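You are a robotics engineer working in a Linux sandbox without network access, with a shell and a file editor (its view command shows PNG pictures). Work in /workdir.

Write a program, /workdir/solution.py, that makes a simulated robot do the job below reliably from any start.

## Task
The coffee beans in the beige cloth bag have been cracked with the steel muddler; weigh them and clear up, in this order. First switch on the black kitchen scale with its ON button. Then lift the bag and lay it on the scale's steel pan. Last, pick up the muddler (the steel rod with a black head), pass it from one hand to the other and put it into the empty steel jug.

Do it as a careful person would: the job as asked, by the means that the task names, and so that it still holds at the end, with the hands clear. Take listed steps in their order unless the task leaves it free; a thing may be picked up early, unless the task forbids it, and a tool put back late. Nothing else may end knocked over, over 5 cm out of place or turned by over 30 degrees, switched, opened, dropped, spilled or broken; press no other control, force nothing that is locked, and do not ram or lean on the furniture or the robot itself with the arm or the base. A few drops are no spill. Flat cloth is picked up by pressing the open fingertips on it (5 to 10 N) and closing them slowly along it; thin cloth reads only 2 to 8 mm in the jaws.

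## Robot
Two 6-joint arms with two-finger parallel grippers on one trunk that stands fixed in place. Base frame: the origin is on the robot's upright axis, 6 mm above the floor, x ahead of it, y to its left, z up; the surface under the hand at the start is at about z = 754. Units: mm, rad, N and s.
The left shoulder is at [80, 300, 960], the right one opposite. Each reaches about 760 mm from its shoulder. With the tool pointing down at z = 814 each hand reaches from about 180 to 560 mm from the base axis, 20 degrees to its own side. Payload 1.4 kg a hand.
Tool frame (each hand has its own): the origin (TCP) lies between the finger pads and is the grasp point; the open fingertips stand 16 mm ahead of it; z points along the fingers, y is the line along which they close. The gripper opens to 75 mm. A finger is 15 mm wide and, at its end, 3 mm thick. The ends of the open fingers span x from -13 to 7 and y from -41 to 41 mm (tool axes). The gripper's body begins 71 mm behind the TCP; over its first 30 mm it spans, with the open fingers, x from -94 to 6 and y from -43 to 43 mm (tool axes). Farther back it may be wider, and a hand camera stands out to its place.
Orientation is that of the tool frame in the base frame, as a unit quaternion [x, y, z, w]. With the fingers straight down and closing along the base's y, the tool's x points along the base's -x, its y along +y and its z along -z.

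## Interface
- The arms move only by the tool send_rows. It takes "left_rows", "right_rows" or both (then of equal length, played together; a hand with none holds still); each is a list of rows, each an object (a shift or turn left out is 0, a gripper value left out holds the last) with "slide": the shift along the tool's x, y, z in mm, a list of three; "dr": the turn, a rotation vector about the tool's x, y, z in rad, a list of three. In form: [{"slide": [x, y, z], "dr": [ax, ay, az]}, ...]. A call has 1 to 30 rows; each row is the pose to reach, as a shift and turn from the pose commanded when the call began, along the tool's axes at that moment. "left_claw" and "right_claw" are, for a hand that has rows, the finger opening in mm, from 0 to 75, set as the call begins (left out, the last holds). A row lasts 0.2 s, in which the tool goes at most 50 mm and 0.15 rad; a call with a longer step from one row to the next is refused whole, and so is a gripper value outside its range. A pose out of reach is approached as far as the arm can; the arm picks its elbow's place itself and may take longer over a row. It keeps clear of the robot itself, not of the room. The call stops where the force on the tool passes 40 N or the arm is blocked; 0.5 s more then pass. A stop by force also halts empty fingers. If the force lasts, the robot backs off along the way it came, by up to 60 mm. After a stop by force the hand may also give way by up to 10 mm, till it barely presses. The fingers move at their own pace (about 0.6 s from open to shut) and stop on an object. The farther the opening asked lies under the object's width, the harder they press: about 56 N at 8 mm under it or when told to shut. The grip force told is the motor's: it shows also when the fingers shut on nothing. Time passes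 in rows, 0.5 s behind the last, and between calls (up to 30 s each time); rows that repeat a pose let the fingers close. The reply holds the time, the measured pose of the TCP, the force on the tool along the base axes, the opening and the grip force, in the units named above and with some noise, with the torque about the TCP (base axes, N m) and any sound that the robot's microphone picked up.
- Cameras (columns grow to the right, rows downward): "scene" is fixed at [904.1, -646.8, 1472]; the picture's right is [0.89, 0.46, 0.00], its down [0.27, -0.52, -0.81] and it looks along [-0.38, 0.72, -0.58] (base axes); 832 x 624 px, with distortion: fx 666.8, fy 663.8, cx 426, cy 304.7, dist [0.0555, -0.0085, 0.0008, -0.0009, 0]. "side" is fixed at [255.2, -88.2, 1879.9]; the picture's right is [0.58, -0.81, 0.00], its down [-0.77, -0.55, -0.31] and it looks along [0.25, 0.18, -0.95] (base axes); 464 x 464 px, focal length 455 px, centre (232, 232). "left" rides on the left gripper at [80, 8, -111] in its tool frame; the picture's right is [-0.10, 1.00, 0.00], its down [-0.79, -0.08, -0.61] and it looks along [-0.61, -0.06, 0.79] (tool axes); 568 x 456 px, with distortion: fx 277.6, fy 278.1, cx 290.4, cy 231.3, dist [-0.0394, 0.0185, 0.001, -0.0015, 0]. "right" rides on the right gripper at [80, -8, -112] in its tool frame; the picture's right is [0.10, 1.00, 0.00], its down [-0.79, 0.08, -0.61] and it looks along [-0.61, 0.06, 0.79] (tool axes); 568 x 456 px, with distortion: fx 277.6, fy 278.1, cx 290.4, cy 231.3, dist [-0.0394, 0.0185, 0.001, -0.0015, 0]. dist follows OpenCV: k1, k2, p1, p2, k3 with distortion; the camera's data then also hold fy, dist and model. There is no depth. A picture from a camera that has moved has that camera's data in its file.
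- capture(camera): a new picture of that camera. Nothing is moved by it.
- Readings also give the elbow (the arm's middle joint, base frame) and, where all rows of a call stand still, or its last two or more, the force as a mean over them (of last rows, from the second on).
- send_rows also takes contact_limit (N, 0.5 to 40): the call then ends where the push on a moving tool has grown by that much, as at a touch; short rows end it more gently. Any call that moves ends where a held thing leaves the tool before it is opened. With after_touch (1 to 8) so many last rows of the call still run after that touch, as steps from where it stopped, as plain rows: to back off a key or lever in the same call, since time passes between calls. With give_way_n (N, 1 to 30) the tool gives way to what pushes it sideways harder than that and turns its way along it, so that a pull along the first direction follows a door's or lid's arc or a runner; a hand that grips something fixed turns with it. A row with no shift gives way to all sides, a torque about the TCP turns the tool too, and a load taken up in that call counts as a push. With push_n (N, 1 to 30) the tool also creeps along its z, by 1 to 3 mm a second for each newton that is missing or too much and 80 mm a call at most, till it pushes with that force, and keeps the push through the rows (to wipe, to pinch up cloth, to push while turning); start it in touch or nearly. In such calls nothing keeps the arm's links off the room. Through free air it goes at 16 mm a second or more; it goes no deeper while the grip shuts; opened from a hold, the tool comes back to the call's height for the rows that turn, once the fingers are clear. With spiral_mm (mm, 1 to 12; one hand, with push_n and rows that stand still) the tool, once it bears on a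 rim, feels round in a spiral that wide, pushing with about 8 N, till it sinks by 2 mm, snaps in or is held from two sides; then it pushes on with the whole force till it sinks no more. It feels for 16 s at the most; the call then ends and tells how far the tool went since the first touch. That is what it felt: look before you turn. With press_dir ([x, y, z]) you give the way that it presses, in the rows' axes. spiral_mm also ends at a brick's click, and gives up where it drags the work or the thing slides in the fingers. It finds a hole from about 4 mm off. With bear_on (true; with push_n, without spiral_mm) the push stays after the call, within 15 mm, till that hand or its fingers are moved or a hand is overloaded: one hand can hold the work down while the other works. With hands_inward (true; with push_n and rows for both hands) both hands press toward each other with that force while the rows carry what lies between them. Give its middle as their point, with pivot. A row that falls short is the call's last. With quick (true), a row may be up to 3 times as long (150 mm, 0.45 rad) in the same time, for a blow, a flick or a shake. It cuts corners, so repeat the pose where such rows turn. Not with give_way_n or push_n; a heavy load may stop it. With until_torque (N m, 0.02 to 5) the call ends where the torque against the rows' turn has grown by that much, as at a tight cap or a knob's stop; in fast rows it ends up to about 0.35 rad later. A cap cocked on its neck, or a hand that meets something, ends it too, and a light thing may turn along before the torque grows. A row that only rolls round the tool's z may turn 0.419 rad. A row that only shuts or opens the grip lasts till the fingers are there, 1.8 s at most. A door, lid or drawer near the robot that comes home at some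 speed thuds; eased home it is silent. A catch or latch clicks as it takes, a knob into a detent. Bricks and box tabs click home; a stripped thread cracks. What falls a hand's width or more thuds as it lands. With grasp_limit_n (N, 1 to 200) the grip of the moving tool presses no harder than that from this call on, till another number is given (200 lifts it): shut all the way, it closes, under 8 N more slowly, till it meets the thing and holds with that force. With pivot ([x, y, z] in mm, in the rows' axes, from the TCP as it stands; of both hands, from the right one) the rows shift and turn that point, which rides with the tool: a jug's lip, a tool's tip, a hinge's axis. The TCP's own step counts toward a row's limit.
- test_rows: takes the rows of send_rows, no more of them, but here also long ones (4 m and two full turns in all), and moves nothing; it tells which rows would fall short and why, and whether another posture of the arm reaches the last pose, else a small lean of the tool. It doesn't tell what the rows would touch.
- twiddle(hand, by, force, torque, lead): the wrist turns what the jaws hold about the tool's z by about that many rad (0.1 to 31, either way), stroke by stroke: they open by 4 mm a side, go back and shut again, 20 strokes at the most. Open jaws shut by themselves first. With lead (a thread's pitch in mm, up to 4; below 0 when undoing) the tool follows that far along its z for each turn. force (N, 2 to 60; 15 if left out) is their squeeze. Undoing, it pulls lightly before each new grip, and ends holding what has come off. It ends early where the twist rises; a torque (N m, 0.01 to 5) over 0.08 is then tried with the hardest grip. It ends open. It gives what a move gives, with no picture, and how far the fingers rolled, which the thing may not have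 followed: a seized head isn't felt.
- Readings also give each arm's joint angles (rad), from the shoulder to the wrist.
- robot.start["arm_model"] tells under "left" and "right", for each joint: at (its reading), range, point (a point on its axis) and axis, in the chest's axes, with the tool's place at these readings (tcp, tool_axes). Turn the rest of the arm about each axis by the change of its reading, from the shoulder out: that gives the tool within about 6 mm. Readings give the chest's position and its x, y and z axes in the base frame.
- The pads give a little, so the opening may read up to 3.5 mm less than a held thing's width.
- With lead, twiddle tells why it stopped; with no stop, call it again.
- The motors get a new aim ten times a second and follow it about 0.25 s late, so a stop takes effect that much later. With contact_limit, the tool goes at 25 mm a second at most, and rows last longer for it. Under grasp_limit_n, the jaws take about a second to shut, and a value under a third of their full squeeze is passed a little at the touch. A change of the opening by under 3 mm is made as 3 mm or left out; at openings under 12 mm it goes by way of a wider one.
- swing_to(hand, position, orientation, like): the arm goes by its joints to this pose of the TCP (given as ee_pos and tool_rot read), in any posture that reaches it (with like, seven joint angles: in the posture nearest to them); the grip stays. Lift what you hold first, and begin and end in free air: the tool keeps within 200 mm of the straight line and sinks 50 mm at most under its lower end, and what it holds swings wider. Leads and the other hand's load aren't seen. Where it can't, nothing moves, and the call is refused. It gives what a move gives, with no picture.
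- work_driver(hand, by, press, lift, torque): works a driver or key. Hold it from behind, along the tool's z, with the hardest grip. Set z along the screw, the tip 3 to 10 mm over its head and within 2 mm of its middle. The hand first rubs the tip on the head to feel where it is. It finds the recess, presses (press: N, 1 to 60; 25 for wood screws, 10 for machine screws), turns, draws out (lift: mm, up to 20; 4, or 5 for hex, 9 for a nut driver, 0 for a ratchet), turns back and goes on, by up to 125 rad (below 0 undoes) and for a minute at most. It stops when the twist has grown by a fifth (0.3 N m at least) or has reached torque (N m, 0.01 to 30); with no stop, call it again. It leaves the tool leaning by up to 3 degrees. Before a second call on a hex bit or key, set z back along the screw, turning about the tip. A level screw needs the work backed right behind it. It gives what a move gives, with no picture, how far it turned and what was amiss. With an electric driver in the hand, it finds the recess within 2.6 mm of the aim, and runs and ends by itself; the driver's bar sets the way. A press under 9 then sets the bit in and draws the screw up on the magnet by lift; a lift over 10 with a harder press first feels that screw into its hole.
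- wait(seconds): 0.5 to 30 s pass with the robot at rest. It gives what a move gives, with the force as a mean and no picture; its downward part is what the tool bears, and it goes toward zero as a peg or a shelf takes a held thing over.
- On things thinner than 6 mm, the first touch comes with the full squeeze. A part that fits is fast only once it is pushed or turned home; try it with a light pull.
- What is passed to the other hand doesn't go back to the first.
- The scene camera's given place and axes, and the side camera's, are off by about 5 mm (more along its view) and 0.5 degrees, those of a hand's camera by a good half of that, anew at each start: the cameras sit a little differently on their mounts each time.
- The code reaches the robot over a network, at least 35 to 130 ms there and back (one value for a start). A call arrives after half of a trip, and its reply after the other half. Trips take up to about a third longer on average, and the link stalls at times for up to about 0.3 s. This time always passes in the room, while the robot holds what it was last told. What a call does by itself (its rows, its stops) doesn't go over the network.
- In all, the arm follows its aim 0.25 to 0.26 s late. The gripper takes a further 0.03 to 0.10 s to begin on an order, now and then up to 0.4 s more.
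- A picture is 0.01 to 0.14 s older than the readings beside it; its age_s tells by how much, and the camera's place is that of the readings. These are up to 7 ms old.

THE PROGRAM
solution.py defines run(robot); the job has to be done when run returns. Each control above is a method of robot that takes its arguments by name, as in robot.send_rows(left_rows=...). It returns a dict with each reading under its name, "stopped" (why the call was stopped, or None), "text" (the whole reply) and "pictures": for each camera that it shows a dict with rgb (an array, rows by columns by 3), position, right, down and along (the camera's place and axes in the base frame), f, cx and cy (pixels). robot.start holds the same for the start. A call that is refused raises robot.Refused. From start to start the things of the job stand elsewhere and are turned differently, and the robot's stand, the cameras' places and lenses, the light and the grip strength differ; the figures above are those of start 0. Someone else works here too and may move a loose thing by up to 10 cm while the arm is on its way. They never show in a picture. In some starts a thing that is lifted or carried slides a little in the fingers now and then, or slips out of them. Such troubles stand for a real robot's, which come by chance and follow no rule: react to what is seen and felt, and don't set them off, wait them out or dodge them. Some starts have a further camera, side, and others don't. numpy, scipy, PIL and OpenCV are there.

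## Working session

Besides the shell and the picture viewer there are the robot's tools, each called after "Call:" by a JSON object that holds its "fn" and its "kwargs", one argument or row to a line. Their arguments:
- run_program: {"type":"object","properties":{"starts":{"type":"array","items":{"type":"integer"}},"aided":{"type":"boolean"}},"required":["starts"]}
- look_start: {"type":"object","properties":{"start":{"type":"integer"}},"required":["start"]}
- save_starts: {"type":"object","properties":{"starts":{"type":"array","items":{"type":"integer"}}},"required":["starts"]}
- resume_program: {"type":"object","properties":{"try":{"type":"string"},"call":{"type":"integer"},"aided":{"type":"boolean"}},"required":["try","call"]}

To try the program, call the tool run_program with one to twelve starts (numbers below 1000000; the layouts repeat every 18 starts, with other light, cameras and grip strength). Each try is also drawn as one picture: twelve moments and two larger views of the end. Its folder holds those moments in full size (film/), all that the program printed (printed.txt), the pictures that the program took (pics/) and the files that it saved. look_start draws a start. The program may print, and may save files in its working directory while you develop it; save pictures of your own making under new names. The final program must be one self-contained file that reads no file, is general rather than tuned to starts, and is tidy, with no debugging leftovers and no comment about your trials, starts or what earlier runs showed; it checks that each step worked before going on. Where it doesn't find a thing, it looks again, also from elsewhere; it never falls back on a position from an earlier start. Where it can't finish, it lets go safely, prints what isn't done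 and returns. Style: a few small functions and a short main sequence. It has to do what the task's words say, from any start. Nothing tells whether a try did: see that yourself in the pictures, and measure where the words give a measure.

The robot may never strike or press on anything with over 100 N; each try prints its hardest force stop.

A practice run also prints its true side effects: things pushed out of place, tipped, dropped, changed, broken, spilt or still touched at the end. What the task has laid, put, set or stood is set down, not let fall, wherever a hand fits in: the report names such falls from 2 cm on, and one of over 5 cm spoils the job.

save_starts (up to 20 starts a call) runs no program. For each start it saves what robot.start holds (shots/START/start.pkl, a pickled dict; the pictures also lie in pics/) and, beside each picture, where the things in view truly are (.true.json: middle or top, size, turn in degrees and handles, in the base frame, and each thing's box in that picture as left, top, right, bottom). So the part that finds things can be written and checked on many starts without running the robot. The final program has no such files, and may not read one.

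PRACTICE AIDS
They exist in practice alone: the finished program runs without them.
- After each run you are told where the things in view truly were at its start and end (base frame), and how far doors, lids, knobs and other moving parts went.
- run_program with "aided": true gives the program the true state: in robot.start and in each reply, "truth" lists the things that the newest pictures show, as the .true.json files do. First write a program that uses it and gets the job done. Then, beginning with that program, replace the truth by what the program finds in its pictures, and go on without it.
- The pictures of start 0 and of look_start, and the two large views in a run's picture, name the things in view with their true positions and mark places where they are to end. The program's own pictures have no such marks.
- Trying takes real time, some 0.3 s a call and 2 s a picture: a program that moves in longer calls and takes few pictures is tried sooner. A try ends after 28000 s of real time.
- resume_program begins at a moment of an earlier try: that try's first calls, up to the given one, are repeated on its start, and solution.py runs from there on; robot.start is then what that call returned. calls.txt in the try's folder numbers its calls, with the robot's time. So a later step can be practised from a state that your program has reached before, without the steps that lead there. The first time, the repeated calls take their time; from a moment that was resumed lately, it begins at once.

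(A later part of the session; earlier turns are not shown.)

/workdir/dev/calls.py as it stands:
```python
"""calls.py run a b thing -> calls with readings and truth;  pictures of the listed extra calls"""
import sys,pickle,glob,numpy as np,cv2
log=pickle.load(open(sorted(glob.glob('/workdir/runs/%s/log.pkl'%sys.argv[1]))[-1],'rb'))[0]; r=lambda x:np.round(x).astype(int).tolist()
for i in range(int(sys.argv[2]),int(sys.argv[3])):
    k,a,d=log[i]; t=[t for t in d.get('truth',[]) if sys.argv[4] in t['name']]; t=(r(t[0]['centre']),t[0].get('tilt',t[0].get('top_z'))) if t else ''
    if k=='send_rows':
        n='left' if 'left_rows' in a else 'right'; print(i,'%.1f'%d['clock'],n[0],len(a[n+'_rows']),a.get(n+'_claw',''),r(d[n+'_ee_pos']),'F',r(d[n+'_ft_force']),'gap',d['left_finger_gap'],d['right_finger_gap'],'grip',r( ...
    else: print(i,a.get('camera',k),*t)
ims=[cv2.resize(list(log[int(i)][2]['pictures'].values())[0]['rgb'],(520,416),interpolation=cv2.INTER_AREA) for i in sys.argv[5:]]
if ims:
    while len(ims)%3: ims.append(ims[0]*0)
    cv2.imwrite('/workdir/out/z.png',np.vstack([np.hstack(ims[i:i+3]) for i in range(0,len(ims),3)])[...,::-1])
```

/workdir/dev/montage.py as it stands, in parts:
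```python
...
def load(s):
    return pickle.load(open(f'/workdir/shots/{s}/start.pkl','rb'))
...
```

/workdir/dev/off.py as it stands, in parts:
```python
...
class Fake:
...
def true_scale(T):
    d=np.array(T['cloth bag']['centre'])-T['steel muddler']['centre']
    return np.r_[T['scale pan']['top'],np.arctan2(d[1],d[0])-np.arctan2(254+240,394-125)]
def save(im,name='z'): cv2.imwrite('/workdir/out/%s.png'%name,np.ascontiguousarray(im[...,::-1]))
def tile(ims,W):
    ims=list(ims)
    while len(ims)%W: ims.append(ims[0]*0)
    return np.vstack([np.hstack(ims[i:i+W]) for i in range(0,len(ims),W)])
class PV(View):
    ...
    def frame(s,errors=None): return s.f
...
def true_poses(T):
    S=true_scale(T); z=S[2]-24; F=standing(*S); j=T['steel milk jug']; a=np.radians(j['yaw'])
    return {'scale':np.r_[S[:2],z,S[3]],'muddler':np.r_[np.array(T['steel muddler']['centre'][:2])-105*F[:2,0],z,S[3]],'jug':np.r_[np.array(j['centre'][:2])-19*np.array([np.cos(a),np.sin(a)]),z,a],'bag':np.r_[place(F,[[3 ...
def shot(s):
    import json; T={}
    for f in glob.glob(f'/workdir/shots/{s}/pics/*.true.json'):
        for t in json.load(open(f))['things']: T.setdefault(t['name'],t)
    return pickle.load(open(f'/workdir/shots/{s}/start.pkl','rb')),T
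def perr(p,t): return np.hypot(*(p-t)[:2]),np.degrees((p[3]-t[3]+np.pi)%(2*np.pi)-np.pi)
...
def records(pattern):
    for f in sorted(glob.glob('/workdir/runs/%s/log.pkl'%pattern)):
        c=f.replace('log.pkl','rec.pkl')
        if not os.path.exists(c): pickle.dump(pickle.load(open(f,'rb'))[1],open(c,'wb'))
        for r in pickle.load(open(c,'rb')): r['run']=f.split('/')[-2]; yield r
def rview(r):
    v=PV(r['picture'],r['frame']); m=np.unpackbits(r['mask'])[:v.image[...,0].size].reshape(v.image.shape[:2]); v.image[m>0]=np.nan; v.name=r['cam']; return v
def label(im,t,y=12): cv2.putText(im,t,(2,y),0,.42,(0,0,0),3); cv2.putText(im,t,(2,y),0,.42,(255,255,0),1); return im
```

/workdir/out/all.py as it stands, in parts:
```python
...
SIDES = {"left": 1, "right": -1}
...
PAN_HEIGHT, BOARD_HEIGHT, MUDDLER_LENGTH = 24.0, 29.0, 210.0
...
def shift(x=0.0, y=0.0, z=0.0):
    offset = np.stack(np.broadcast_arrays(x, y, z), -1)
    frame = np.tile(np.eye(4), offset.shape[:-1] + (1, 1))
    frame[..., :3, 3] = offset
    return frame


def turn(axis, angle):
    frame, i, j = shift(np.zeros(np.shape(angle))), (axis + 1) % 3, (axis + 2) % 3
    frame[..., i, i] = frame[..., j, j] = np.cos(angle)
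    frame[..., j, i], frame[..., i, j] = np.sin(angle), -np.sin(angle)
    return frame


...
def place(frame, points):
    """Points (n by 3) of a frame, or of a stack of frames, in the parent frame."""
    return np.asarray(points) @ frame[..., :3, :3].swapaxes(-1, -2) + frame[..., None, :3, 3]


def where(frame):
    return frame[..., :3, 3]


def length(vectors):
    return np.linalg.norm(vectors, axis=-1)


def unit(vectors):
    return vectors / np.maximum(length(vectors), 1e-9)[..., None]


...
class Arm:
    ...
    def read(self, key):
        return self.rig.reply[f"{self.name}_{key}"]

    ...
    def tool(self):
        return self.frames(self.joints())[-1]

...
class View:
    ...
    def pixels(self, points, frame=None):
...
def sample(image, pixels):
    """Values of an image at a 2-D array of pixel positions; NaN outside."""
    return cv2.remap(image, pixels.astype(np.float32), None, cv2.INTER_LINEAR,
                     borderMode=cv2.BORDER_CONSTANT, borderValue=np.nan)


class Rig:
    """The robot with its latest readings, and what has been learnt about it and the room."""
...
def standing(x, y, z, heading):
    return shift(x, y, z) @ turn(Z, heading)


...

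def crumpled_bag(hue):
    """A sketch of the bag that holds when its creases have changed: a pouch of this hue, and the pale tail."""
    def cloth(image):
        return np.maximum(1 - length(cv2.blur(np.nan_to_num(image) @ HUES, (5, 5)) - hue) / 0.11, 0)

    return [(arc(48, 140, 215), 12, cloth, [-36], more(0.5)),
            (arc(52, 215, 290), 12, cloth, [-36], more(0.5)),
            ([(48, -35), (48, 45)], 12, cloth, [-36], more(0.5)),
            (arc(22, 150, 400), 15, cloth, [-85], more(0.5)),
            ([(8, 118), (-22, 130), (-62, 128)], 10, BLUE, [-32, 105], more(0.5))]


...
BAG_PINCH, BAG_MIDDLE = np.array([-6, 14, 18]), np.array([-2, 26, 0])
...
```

View /workdir/out/z.png

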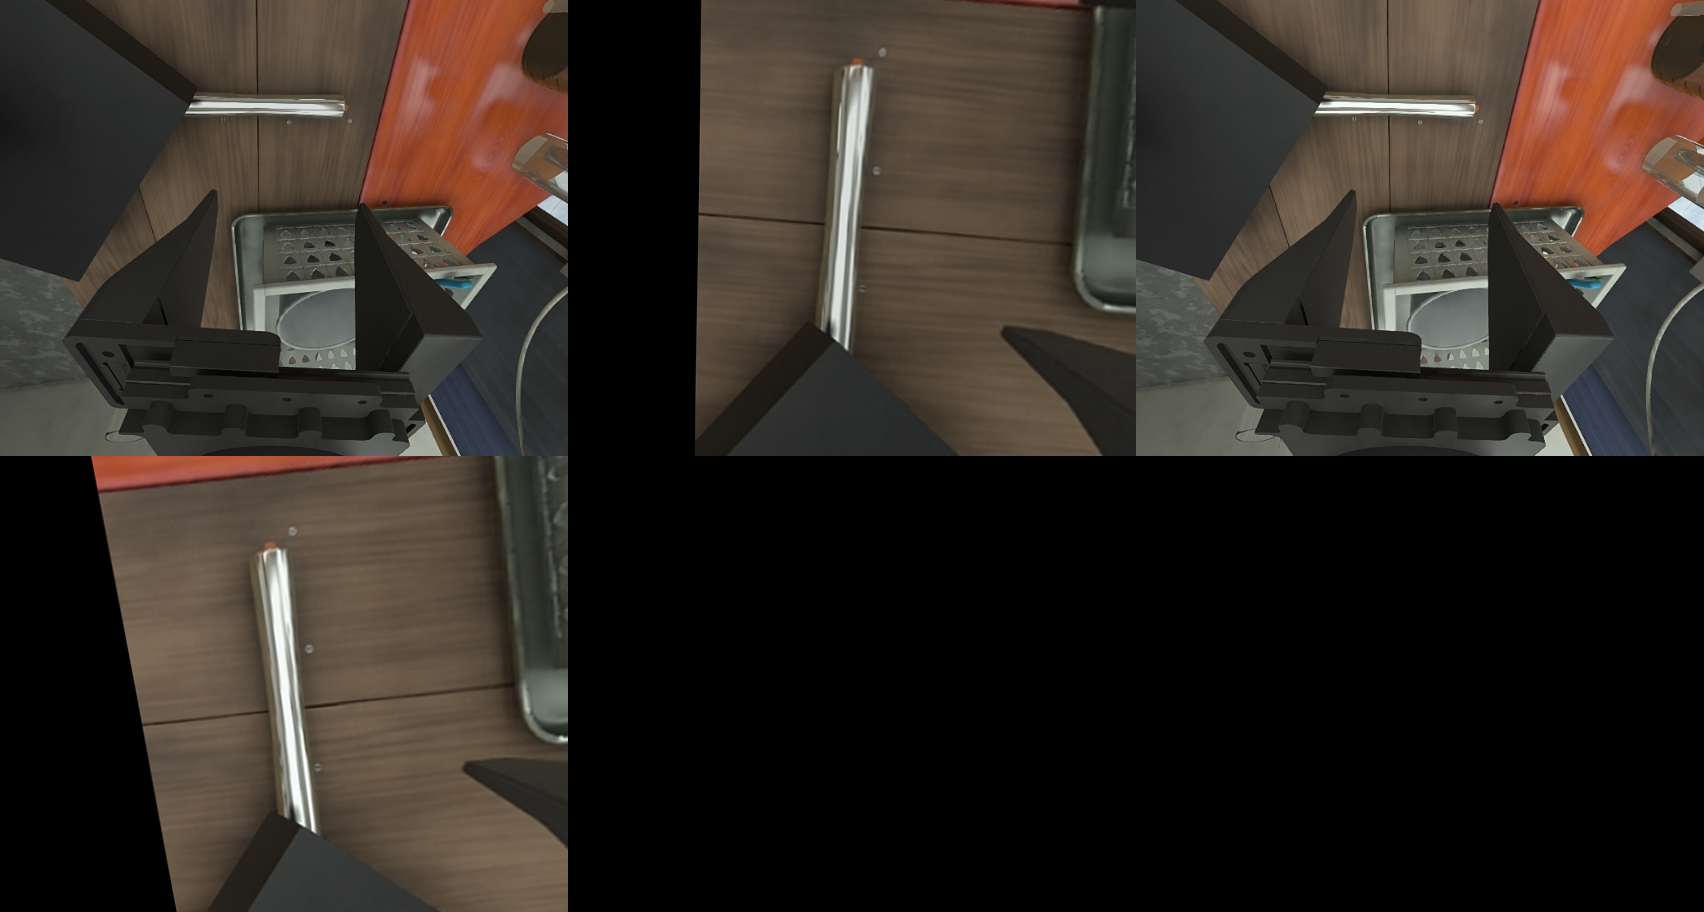

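```bash
cd /workdir/dev; export OMP_NUM_THREADS=1; python3 calls.py 022_start56 136 164 'steel muddler' | cut -c1-120 | grep -v "^1[0-9]* [a-z]"; cat > g11.py <<'EOF'
from off import *
R=[r for r in records('022*') if r['tag']=='offer']; ims=[]; last=None
for r in R:
    if r['cam'] in SIDES and (last is None or last['cam'] not in SIDES):
        v=rview(r); im=r['picture']['rgb'].copy()
        for p in v.pixels(place(r['pose'],[[0,0,0],[105,0,0],[210,0,0]])): cv2.circle(im,tuple(int(x) for x in p),2,(0,255,0),-1)
        ims.append(label(im[:330,110:460].copy(),r['run'][9:]+r['cam']))
    last=r
save(tile(ims,5))
EOF
python3 g11.py
```

```text
136 250.1 r 1  [116, -517, 772] F [0, -1, 5] gap 74.9 72.2 grip 0 [147, -521, 766] 90
137 251.3 r 1 0 [117, -515, 771] F [0, 1, 3] gap 74.9 21.3 grip 50 [150, -518, 766] 90
138 254.7 r 14  [119, -513, 886] F [0, 0, -3] gap 74.9 20.9 grip 50 [150, -518, 881] 91
139 262.0 r 30  [255, -365, 1030] F [0, 2, -4] gap 74.9 20.9 grip 50 [281, -351, 1037] 39
140 267.4 r 24  [295, -138, 891] F [1, -1, 1] gap 74.9 20.9 grip 50 [304, -126, 904] 22
141 268.2 r 1  [296, -138, 889] F [4, -3, -1] gap 74.9 20.9 grip 50 [304, -127, 902] 22
142 269.1 r 1  [295, -138, 891] F [0, 0, -2] gap 74.9 20.9 grip 50 [302, -126, 904] 21
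143 269.9 r 1  [294, -137, 892] F [1, 0, -3] gap 74.9 20.9 grip 50 [302, -125, 905] 22
144 270.9 r 1  [294, -137, 891] F [-2, -1, 2] gap 74.9 20.9 grip 50 [302, -125, 904] 21
145 271.7 r 1  [298, -137, 893] F [-1, 1, -1] gap 74.9 20.9 grip 50 [305, -124, 906] 21
146 272.6 r 1  [296, -137, 894] F [3, -2, 0] gap 74.9 20.9 grip 50 [304, -125, 907] 21
147 273.6 l 1 62 [243, 401, 998] F [2, 0, 2] gap 61.9 20.9 grip 0 [303, -125, 907] 21
148 278.7 l 21  [251, -89, 1047] F [1, 0, 2] gap 61.9 20.9 grip 0 [303, -125, 907] 21
149 279.6 l 1  [250, -89, 1042] F [0, -2, 3] gap 61.9 20.9 grip 0 [303, -125, 907] 21
154 282.5 l 9  [304, -109, 990] F [-4, 2, 4] gap 61.9 20.9 grip 0 [310, -132, 900] 24
155 283.3 l 1  [312, -111, 983] F [-3, 5, 3] gap 61.9 20.9 grip 0 [311, -136, 895] 26
156 284.2 l 1  [312, -116, 973] F [-2, 3, 2] gap 61.6 20.9 grip 0 [307, -133, 898] 23
157 285.1 l 1  [311, -117, 974] F [0, 1, 0] gap 61.9 20.9 grip 0 [307, -133, 899] 23
158 285.9 l 1  [310, -116, 975] F [0, 0, -2] gap 61.9 20.9 grip 0 [305, -130, 902] 22
159 286.7 l 1  [309, -114, 977] F [1, 0, -3] gap 61.9 20.9 grip 0 [304, -130, 902] 22
160 287.5 l 1  [309, -115, 981] F [-2, 6, -4] gap 61.9 20.9 grip 0 [304, -129, 903] 21
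161 288.8 l 1 0 [310, -114, 982] F [0, 1, 1] gap 23.6 20.5 grip 50 [303, -132, 905] 13
162 289.8 r 1 60 [294, -138, 893] F [1, 1, -2] gap 23.6 59.7 grip 0 [303, -132, 905] 13
163 292.2 r 9  [283, -197, 907] F [-2, 2, -2] gap 23.6 59.7 grip 0 [303, -132, 905] 13
```

View /workdir/out/z.png

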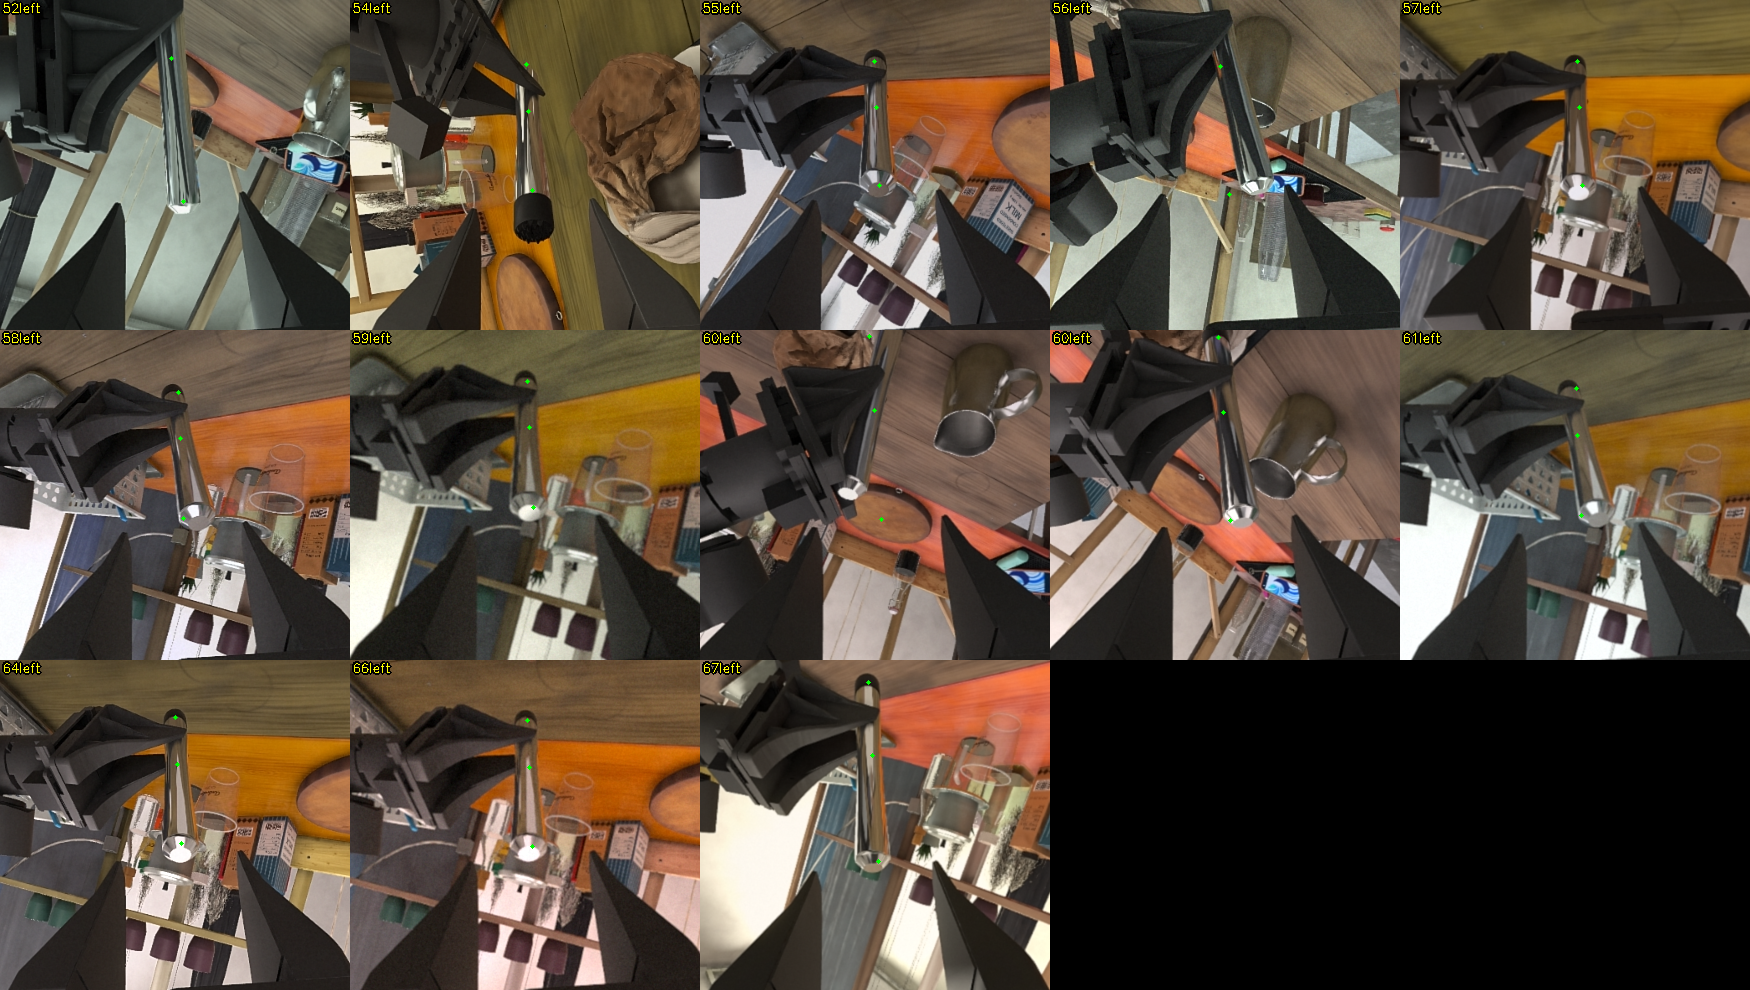

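```bash
cd /workdir/dev; export OMP_NUM_THREADS=1; cat > tilt.py <<'EOF'
"""true minus believed tilt of the held muddler, and its middle in the believed frame, call by call (changes only)"""
from off import *
for f in sorted(glob.glob('/workdir/runs/%s/log.pkl'%sys.argv[1])):
    log,recs=pickle.load(open(f,'rb')); rig=Rig(Fake(log[0][2])); rig.errors=recs[-1]['errors']; out=[]; last=None
    for i,(k,a,d) in enumerate(log):
        if k!='send_rows': continue
        rig.reply=d; T={t['name']:t for t in d.get('truth',[])}; H=[a for a in rig.arms.values() if 15<a.read('finger_gap')<30 and a.read('grip_force')>25]
        r=next((r for r in recs if r['call']>=i and r['tag'] in('offer','over','bottom')),None)
        if len(H)==1 and 'steel muddler' in T and r and r['held'][H[0].name] is not None:
            F=H[0].tool()@r['held'][H[0].name]; m=T['steel muddler']; e=np.r_[m['tilt']-np.degrees(np.arccos(F[2,0])),place(np.linalg.inv(F),[m['centre']])[0][0]-105]
            if abs(e[1])<60 and (last is None or last[0]!=H[0] or np.abs(e-last[1]).max()>2.5): out.append('%d%s(%d°,%dmm)'%(i,H[0].name[0],*np.round(e))); last=H[0],e; g=H[0].read('grip_force')
    if out: print(f.split('/')[-2][2:],int(g),*out)
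EOF
python3 tilt.py '02*'
```

```text
0_start36 56 140r(0°,1mm) 155l(0°,0mm)
0_start37 56 139r(0°,1mm) 161l(1°,-1mm) 172l(0°,-3mm)
0_start39 51 150r(0°,3mm) 151r(4°,3mm) 167l(1°,3mm) 170l(-4°,2mm)
0_start40 51 157r(0°,3mm) 160r(0°,0mm) 174l(0°,0mm) 192l(-2°,0mm)
0_start41 55 142r(0°,3mm) 145r(-2°,0mm) 161l(-1°,0mm)
0_start43 57 150r(0°,4mm) 152r(0°,-1mm) 180l(0°,-1mm) 183l(-5°,-1mm)
0_start44 59 141r(0°,15mm) 155l(0°,14mm)
0_start45 57 235r(0°,5mm) 238r(0°,2mm) 252l(1°,2mm)
0_start46 55 131r(0°,4mm) 146l(0°,3mm)
1_start38 49 168r(0°,0mm) 172r(1°,3mm) 184l(0°,2mm)
1_start48 49 152r(0°,7mm) 154r(-1°,5mm) 169l(0°,5mm)
1_start49 53 154r(0°,7mm) 156r(3°,4mm) 170l(0°,5mm) 179l(-1°,2mm)
1_start50 58 151r(0°,7mm) 153r(2°,5mm) 167l(0°,4mm)
1_start51 50 148r(0°,7mm) 150r(4°,2mm) 169l(0°,0mm) 172l(-1°,-3mm)
1_start53 53 149r(0°,5mm) 168l(1°,4mm)
1_start62 59 176r(0°,-7mm) 190l(1°,-7mm)
1_start63 58 143r(0°,8mm) 145r(0°,4mm) 166l(0°,3mm)
1_start65 55 141r(0°,7mm) 144r(-1°,5mm) 163l(-1°,4mm)
2_start52 55 150r(0°,4mm) 153r(0°,7mm) 170l(-1°,6mm)
2_start54 56 169r(0°,37mm) 170r(3°,36mm) 171r(44°,34mm) 187l(42°,33mm) 190l(143°,33mm) 191l(156°,33mm) 199l(153°,33mm) 211l(158°,33mm)
2_start55 55 151r(0°,3mm) 176l(0°,3mm) 187l(0°,0mm)
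2_start56 49 137r(0°,2mm) 139r(9°,-2mm) 162l(0°,-2mm)
2_start57 50 150r(0°,6mm) 172l(0°,6mm)
2_start58 51 147r(0°,7mm) 148r(5°,7mm) 150r(2°,5mm) 163l(1°,4mm) 166l(-2°,4mm)
2_start59 55 141r(0°,8mm) 143r(0°,4mm) 164l(0°,2mm)
2_start60 60 156r(0°,-22mm) 157r(-14°,-20mm) 158r(-10°,-20mm) 159r(-13°,-23mm) 168r(-43°,-26mm) 205r(0°,5mm) 207r(3°,3mm) 208r(3°,0mm) 224l(1°,0mm) 242l(-1°,-1mm)
2_start61 57 143r(0°,8mm) 144r(6°,6mm) 145r(5°,3mm) 160l(1°,3mm) 163l(-4°,2mm)
2_start64 55 150r(0°,6mm) 166l(0°,6mm)
2_start66 50 154r(0°,8mm) 156r(-1°,5mm) 176l(0°,5mm)
2_start67 53 158r(0°,6mm) 161r(0°,3mm) 179l(0°,4mm) 190l(0°,1mm)
```

```bash
cd /workdir/dev; export OMP_NUM_THREADS=1; cat > g12.py <<'EOF'
from off import *
R=[r for r in records('02*') if r['tag']=='over']; ims=[]
for r in R[:3]+R[5:14]+R[16:]:
        v=rview(r); im=r['picture']['rgb'].copy()
        for p in v.pixels(place(r['pose'],[[0,0,0],[105,0,0]])): cv2.circle(im,tuple(int(x) for x in p),1,(0,255,0),-1)
        ims.append(label(im[:260,200:400].copy(),r['run'][9:]+r['cam']))
save(tile(ims,9))
EOF
python3 g12.py
```

```text
(no output)
```

View /workdir/out/z.png

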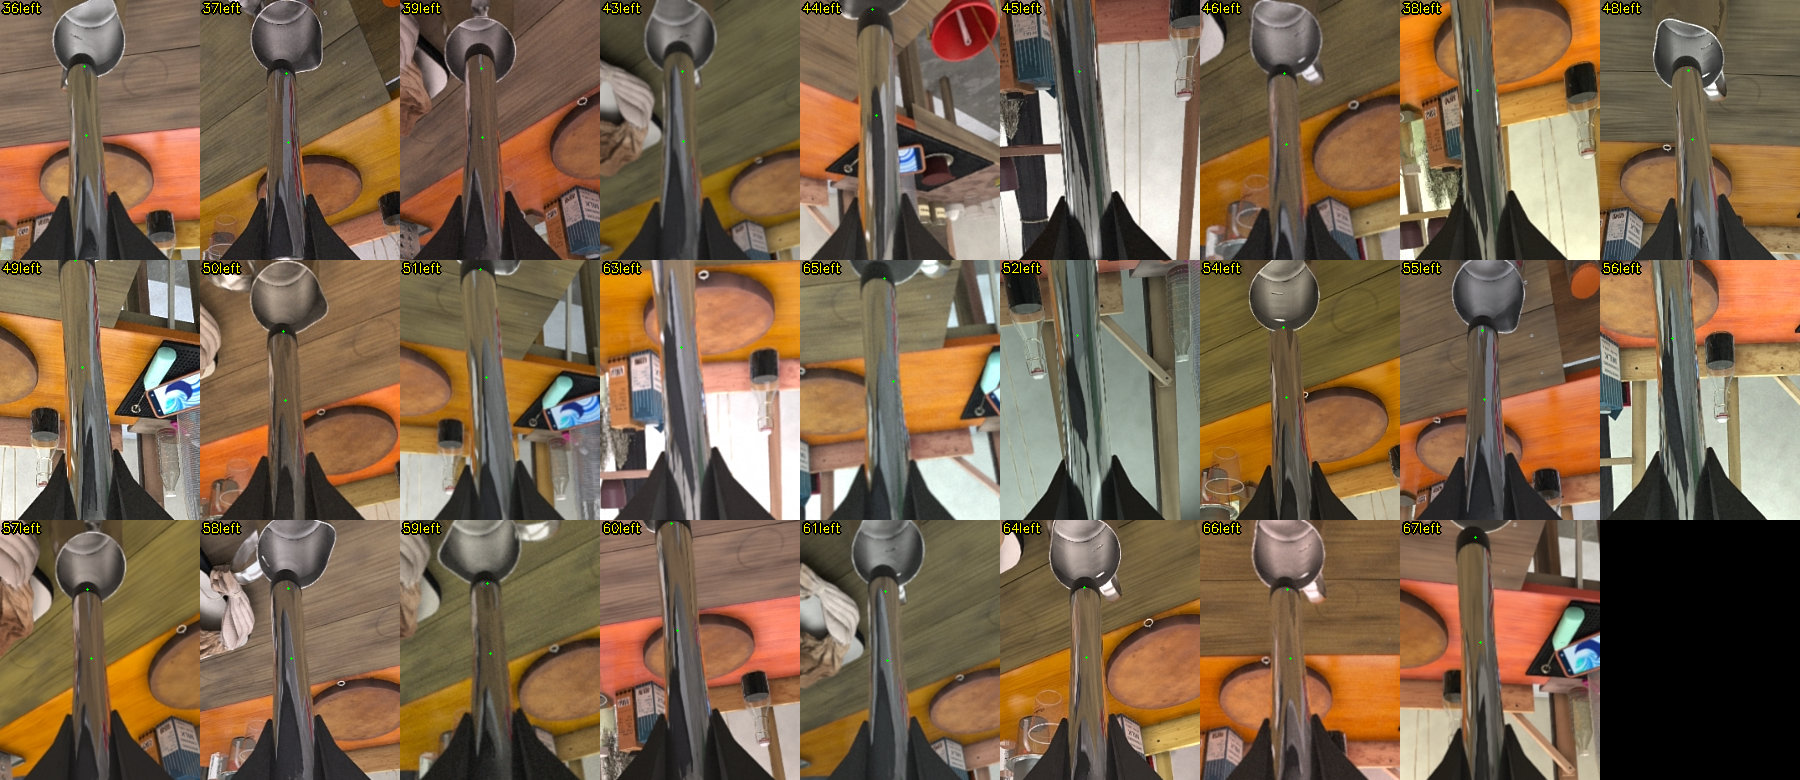

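```bash
cd /workdir/dev; export OMP_NUM_THREADS=1; cat > g13.py <<'EOF'
from off import *
def rod_pivot(view, tool, held, W=(1,1,0),c=.08):
    pivots, across = np.radians(np.arange(-20, 20.1, 0.5)), np.arange(-21, 22)
    grip = where(np.linalg.inv(held))[X]
    free = where(shift(grip + np.linspace(30, 120, 30) * np.sign(MUDDLER_LENGTH / 2 - grip)))
    axes = place(tool @ turn(Y, pivots) @ held, free)
    sideways = unit(np.cross(axes[:, -1:] - axes[:, :1], axes - where(view.frame())))
    points = axes[:, :, None] + across[:, None] * sideways[:, :, None]
    strips = sample(cv2.GaussianBlur(view.image, (0, 0), 0.7), view.pixels(points.reshape(len(pivots), -1, 3))).reshape(points.shape)
    g = np.nan_to_num(strips[:, :, 2:] - strips[:, :, :-2]); n=length(g)
    g = g / (n + c)[..., None]
    edge = length(g).mean(1); streak = length(g.mean(1))
    rim = np.exp(-(np.abs(np.arange(-13, 14)) - 11.7)**2 / 2); rim/=rim.sum()
    win=lambda a:np.lib.stride_tricks.sliding_window_view(a, 27, axis=1)
    scores = W[0]*win(edge) @ rim + W[1]*win(streak).mean(-1)+W[2]*win(streak)@rim
    s=scores.max(1); i=s.argmax()
    return np.degrees(pivots[i]), scores[i].argmax()-7, s[i], s[i]-s[np.abs(pivots-pivots[i])>.09].max()
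R=[]; last=None
for r in records('0[12]*'):
    if r['tag']!='offer': continue
    if r['cam'] in SIDES and (last is None or last['cam'] not in SIDES) and r['run']!='022_start54' and 'tools' in r and np.shape(r['pose'])==(4,4): R.append(r)
    last=r
rng=np.random.default_rng(0); D=[]
for r in R:
    g='left' if r['cam']=='right' else 'right'; tool,held=r['tools'][g],r['held'][g]
    p=np.radians(np.arange(-16,16,.1)); t=np.degrees(np.arccos((tool@turn(Y,p)@held)[:,2,0])); true=np.degrees(p[(np.abs(t-r['truth']['steel muddler']['tilt'])+.05*np.abs(np.degrees(p))).argmin()])
    D.append((rview(r),tool,held,true,rng.uniform(-5,5)))
for W in((1,0,0),(0,1,0),(1,1,0),(1,2,0),(0,1,1),(1,1,1),(1,3,1)):
  for c in(.05,.15,.4):
    o=np.array([np.r_[rod_pivot(v,tool,turn(Y,np.radians(j))@held,W,c)]+[j-true,0,0,0] for v,tool,held,true,j in D])
    print(W,c,len(o),'err',np.sort(np.abs(o[:,0]))[::-1][:5].round(1),'med %.1f'%np.median(np.abs(o[:,0])),'d',np.abs(o[:,1]).max(),'score',o[:,2].min().round(2),'margin',np.sort(o[:,3]/o[:,2])[:3])
EOF
python3 g13.py
```

```text
Traceback (most recent call last):
  File "/workdir/dev/g13.py", line 19, in <module>
    for r in records('0[12]*'):
             ~~~~~~~^^^^^^^^^^
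  File "/workdir/dev/off.py", line 48, in records
    for r in pickle.load(open(c,'rb')): r['run']=f.split('/')[-2]; yield r
                                        ~^^^^^^^
TypeError: 'str' object does not support item assignment
```

```bash
cd /workdir/dev; export OMP_NUM_THREADS=1; sed -i "s/records('0\[12\]\*')/[*records('019*'),*records('02*')]/" g13.py; python3 g13.py
```

```text
(1, 0, 0) 0.05 37 err [14.4  7.4  4.   3.5  3.3] med 0.6 d 7.0 score 0.73 margin [0.01 0.01 0.01]
(1, 0, 0) 0.15 37 err [14.4  4.9  4.   3.5  3.3] med 0.9 d 7.0 score 0.54 margin [0.01 0.01 0.01]
(1, 0, 0) 0.4 37 err [12.  10.4 10.   4.9  4. ] med 0.5 d 7.0 score 0.36 margin [0.   0.01 0.01]
(0, 1, 0) 0.05 37 err [23.   3.2  2.7  2.6  2.3] med 1.2 d 7.0 score 0.44 margin [0.05 0.06 0.14]
(0, 1, 0) 0.15 37 err [24.   3.2  2.7  2.6  2.3] med 1.2 d 7.0 score 0.34 margin [0.   0.08 0.17]
(0, 1, 0) 0.4 37 err [24.   7.8  3.2  2.6  2.3] med 1.2 d 7.0 score 0.22 margin [0.02 0.08 0.15]
(1, 1, 0) 0.05 37 err [3.2 3.2 2.6 2.6 2.3] med 0.9 d 7.0 score 1.17 margin [0.02 0.05 0.08]
(1, 1, 0) 0.15 37 err [3.2 2.6 2.6 2.3 2. ] med 0.8 d 7.0 score 0.85 margin [0.03 0.03 0.05]
(1, 1, 0) 0.4 37 err [11.8  3.2  2.8  2.6  2. ] med 0.8 d 7.0 score 0.56 margin [0.   0.02 0.06]
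(1, 2, 0) 0.05 37 err [23.   3.2  3.2  2.6  2.3] med 1.1 d 6.0 score 1.65 margin [0.   0.05 0.12]
(1, 2, 0) 0.15 37 err [3.2 2.6 2.3 2.3 2.2] med 0.8 d 7.0 score 1.21 margin [0.01 0.01 0.09]
(1, 2, 0) 0.4 37 err [11.8  3.2  2.6  2.3  2. ] med 0.8 d 7.0 score 0.79 margin [0.03 0.04 0.06]
(0, 1, 1) 0.05 37 err [24.   3.7  3.2  2.5  2.5] med 0.9 d 7.0 score 0.86 margin [0.01 0.02 0.14]
(0, 1, 1) 0.15 37 err [8.3 3.7 2.5 2.5 2. ] med 0.9 d 7.0 score 0.64 margin [0.02 0.02 0.11]
(0, 1, 1) 0.4 37 err [12.3  3.7  3.2  2.6  2.5] med 1.0 d 7.0 score 0.43 margin [0.05 0.06 0.13]
(1, 1, 1) 0.05 37 err [8.3 3.7 2.5 2.5 2. ] med 0.9 d 7.0 score 1.57 margin [0.01 0.01 0.05]
(1, 1, 1) 0.15 37 err [11.8  3.7  2.   1.8  1.7] med 0.7 d 7.0 score 1.16 margin [0.01 0.04 0.06]
(1, 1, 1) 0.4 37 err [11.8  3.9  3.7  2.1  2. ] med 0.7 d 7.0 score 0.79 margin [0.03 0.08 0.09]
(1, 3, 1) 0.05 37 err [23.   3.7  3.7  2.6  2.5] med 0.9 d 7.0 score 2.46 margin [0.02 0.02 0.09]
(1, 3, 1) 0.15 37 err [11.8  3.7  2.6  2.3  2. ] med 0.9 d 7.0 score 1.84 margin [0.   0.06 0.08]
(1, 3, 1) 0.4 37 err [11.8  3.7  2.6  2.3  2. ] med 0.9 d 7.0 score 1.21 margin [0.03 0.05 0.09]
```

```bash
cd /workdir/dev; export OMP_NUM_THREADS=1; python3 - <<'EOF'
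s=open('g13.py').read()
s=s.replace("W[2]*win(streak)@rim","-W[2]*win(cross).mean(-1)-W[3]*(np.arange(-7,8)/7)**2")
s=s.replace("    rim = np.exp","    h=length(np.nan_to_num(np.diff(strips[:,:,1:-1],axis=1))); cross=(h/(h+c)).mean(1)\n    rim = np.exp")
s=s.replace("((1,0,0),(0,1,0),(1,1,0),(1,2,0),(0,1,1),(1,1,1),(1,3,1))","((1,1,0,0),(1,1,0,.05),(1,1,0,.15),(1,1,.5,.05),(1,1,1,.05),(1,0,1,.05),(1,1,2,.05))").replace("(.05,.15,.4)","(.1,.2)")
s+="\nprint([(r['run'][2:],round(d[3],1),round(x[0],1),int(x[1]),round(x[3]/x[2],2)) for r,d,x in zip(R,D,o.tolist()) if x[3]/x[2]<.15 or abs(x[0])>2])"
open('g13.py','w').write(s)
EOF
python3 g13.py
```

```text
(1, 1, 0, 0) 0.1 37 err [3.2 2.6 2.6 2.3 2.2] med 0.9 d 7.0 score 0.98 margin [0.03 0.04 0.06]
(1, 1, 0, 0) 0.2 37 err [3.2 2.6 2.6 2.3 2. ] med 0.7 d 7.0 score 0.76 margin [0.02 0.04 0.04]
(1, 1, 0, 0.05) 0.1 37 err [2.7 2.6 2.3 2.  1.8] med 0.9 d 6.0 score 0.98 margin [0.03 0.07 0.11]
(1, 1, 0, 0.05) 0.2 37 err [2.7 2.6 2.3 2.  1.8] med 0.8 d 7.0 score 0.76 margin [0.05 0.07 0.1 ]
(1, 1, 0, 0.15) 0.1 37 err [2.7 2.6 2.3 2.  2. ] med 0.9 d 5.0 score 0.98 margin [0.04 0.07 0.12]
(1, 1, 0, 0.15) 0.2 37 err [2.7 2.6 2.3 2.  1.8] med 0.7 d 5.0 score 0.76 margin [0.05 0.07 0.13]
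(1, 1, 0.5, 0.05) 0.1 37 err [2.7 2.6 2.3 2.  1.7] med 0.9 d 7.0 score 0.79 margin [0.11 0.14 0.16]
(1, 1, 0.5, 0.05) 0.2 37 err [2.7 2.6 2.3 2.  1.8] med 0.8 d 7.0 score 0.64 margin [0.13 0.13 0.17]
(1, 1, 1, 0.05) 0.1 37 err [2.7 2.6 2.3 2.2 2. ] med 0.8 d 7.0 score 0.58 margin [0.23 0.25 0.26]
(1, 1, 1, 0.05) 0.2 37 err [2.7 2.6 2.3 2.  1.8] med 0.7 d 7.0 score 0.48 margin [0.23 0.24 0.26]
(1, 0, 1, 0.05) 0.1 37 err [2.7 2.6 2.5 2.1 2. ] med 0.6 d 7.0 score 0.19 margin [0.17 0.24 0.3 ]
(1, 0, 1, 0.05) 0.2 37 err [2.5 2.2 2.1 2.1 1.8] med 0.5 d 7.0 score 0.18 margin [0.18 0.21 0.24]
(1, 1, 2, 0.05) 0.1 37 err [2.7 2.6 2.3 2.2 2. ] med 0.8 d 7.0 score 0.14 margin [0.57 0.58 0.61]
(1, 1, 2, 0.05) 0.2 37 err [2.7 2.6 2.3 2.  1.7] med 0.7 d 7.0 score 0.16 margin [0.44 0.48 0.53]
[('9_start13', np.float64(-1.9), 2.3, -2, 0.78), ('0_start36', np.float64(-2.4), 2.7, -3, 0.53), ('2_start60', np.float64(-13.2), 2.6, -2, 0.99)]
```

```bash
cd /workdir/dev; export OMP_NUM_THREADS=1; cat > acc.py <<'EOF'
"""score and error of the close measurements"""
from off import *
O={}
for r in records(sys.argv[1]):
    if r['tag']!='measure' or r['name']=='scale': continue
    n=r['name']; T=dict(shot(int(r['run'][9:])%18)[1]); 
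    if n=='jug' and 'steel milk jug' in r['truth']: T['steel milk jug']=r['truth']['steel milk jug']
    t=true_poses(T)[n]; p=r['pose']
    if n=='bag' and length(np.subtract(r['truth']['cloth bag']['centre'],T['cloth bag']['centre']))>3:
        n='crumpled'; e=length((place(standing(*p),[BAG_MIDDLE])[0]-r['truth']['cloth bag']['centre'])[:2])
    elif n=='muddler': e=length((place(standing(*p),[[105,0,0]])[0]-r['truth']['steel muddler']['centre'])[:2])
    else: e=perr(p,t)[0]
    O.setdefault(n,[]).append((r['score'],e,r['run'][9:]))
for n,o in O.items():
    o.sort(); t=[x for x in o if x[1]<80]; f=[x for x in o if x[1]>=80]
    print(n,len(t),'low',' '.join('%d/%d(%s)'%(100*s,e,r) for s,e,r in t[:14]),'| med %.2f %.1f'%tuple(np.median([x[:2] for x in t],0)),'| worst',' '.join('%d/%d(%s)'%(100*s,e,r) for s,e,r in sorted(t,key=lambda x:-x[1])[:6]),'| false',len(f),' '.join('%d'%(100*s) for s,e,r in f[::-1][:8]))
EOF
python3 acc.py '02[12]*'
```

```text
jug 49 low 65/4(52) 66/4(65) 66/2(54) 67/0(54) 70/1(58) 72/1(58) 72/1(59) 72/0(60) 72/1(52) 74/1(54) 74/1(60) 75/1(60) 75/1(56) 76/1(67) | med 0.80 1.6 | worst 65/4(52) 82/4(51) 66/4(65) 84/3(38) 83/3(62) 91/3(62) | false 1 48
muddler 68 low 53/62(54) 75/36(54) 76/25(54) 77/20(60) 77/7(60) 78/36(54) 80/8(62) 82/8(62) 85/5(53) 86/4(53) 91/5(62) 91/3(62) 92/7(48) 93/4(62) | med 0.99 6.5 | worst 53/62(54) 75/36(54) 78/36(54) 76/25(54) 77/20(60) 94/10(50) | false 51 77 75 75 75 75 63 61 58
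bag 42 low 65/5(51) 68/4(51) 70/7(63) 73/9(65) 74/5(63) 75/0(60) 77/2(52) 78/0(56) 78/5(65) 79/1(52) 80/3(53) 81/1(60) 81/5(67) 81/3(53) | med 0.84 3.6 | worst 73/9(65) 81/8(57) 86/7(66) 84/7(59) 70/7(63) 88/6(66) | false 0 
crumpled 21 low 86/15(56) 87/4(38) 96/12(52) 98/15(60) 98/14(65) 98/11(53) 98/10(67) 99/7(48) 99/10(63) 99/9(51) 100/7(61) 100/8(49) 100/9(66) 100/9(50) | med 1.00 11.9 | worst 86/15(56) 98/15(60) 100/14(57) 100/14(58) 98/14(65) 100/14(55) | false 0 
```

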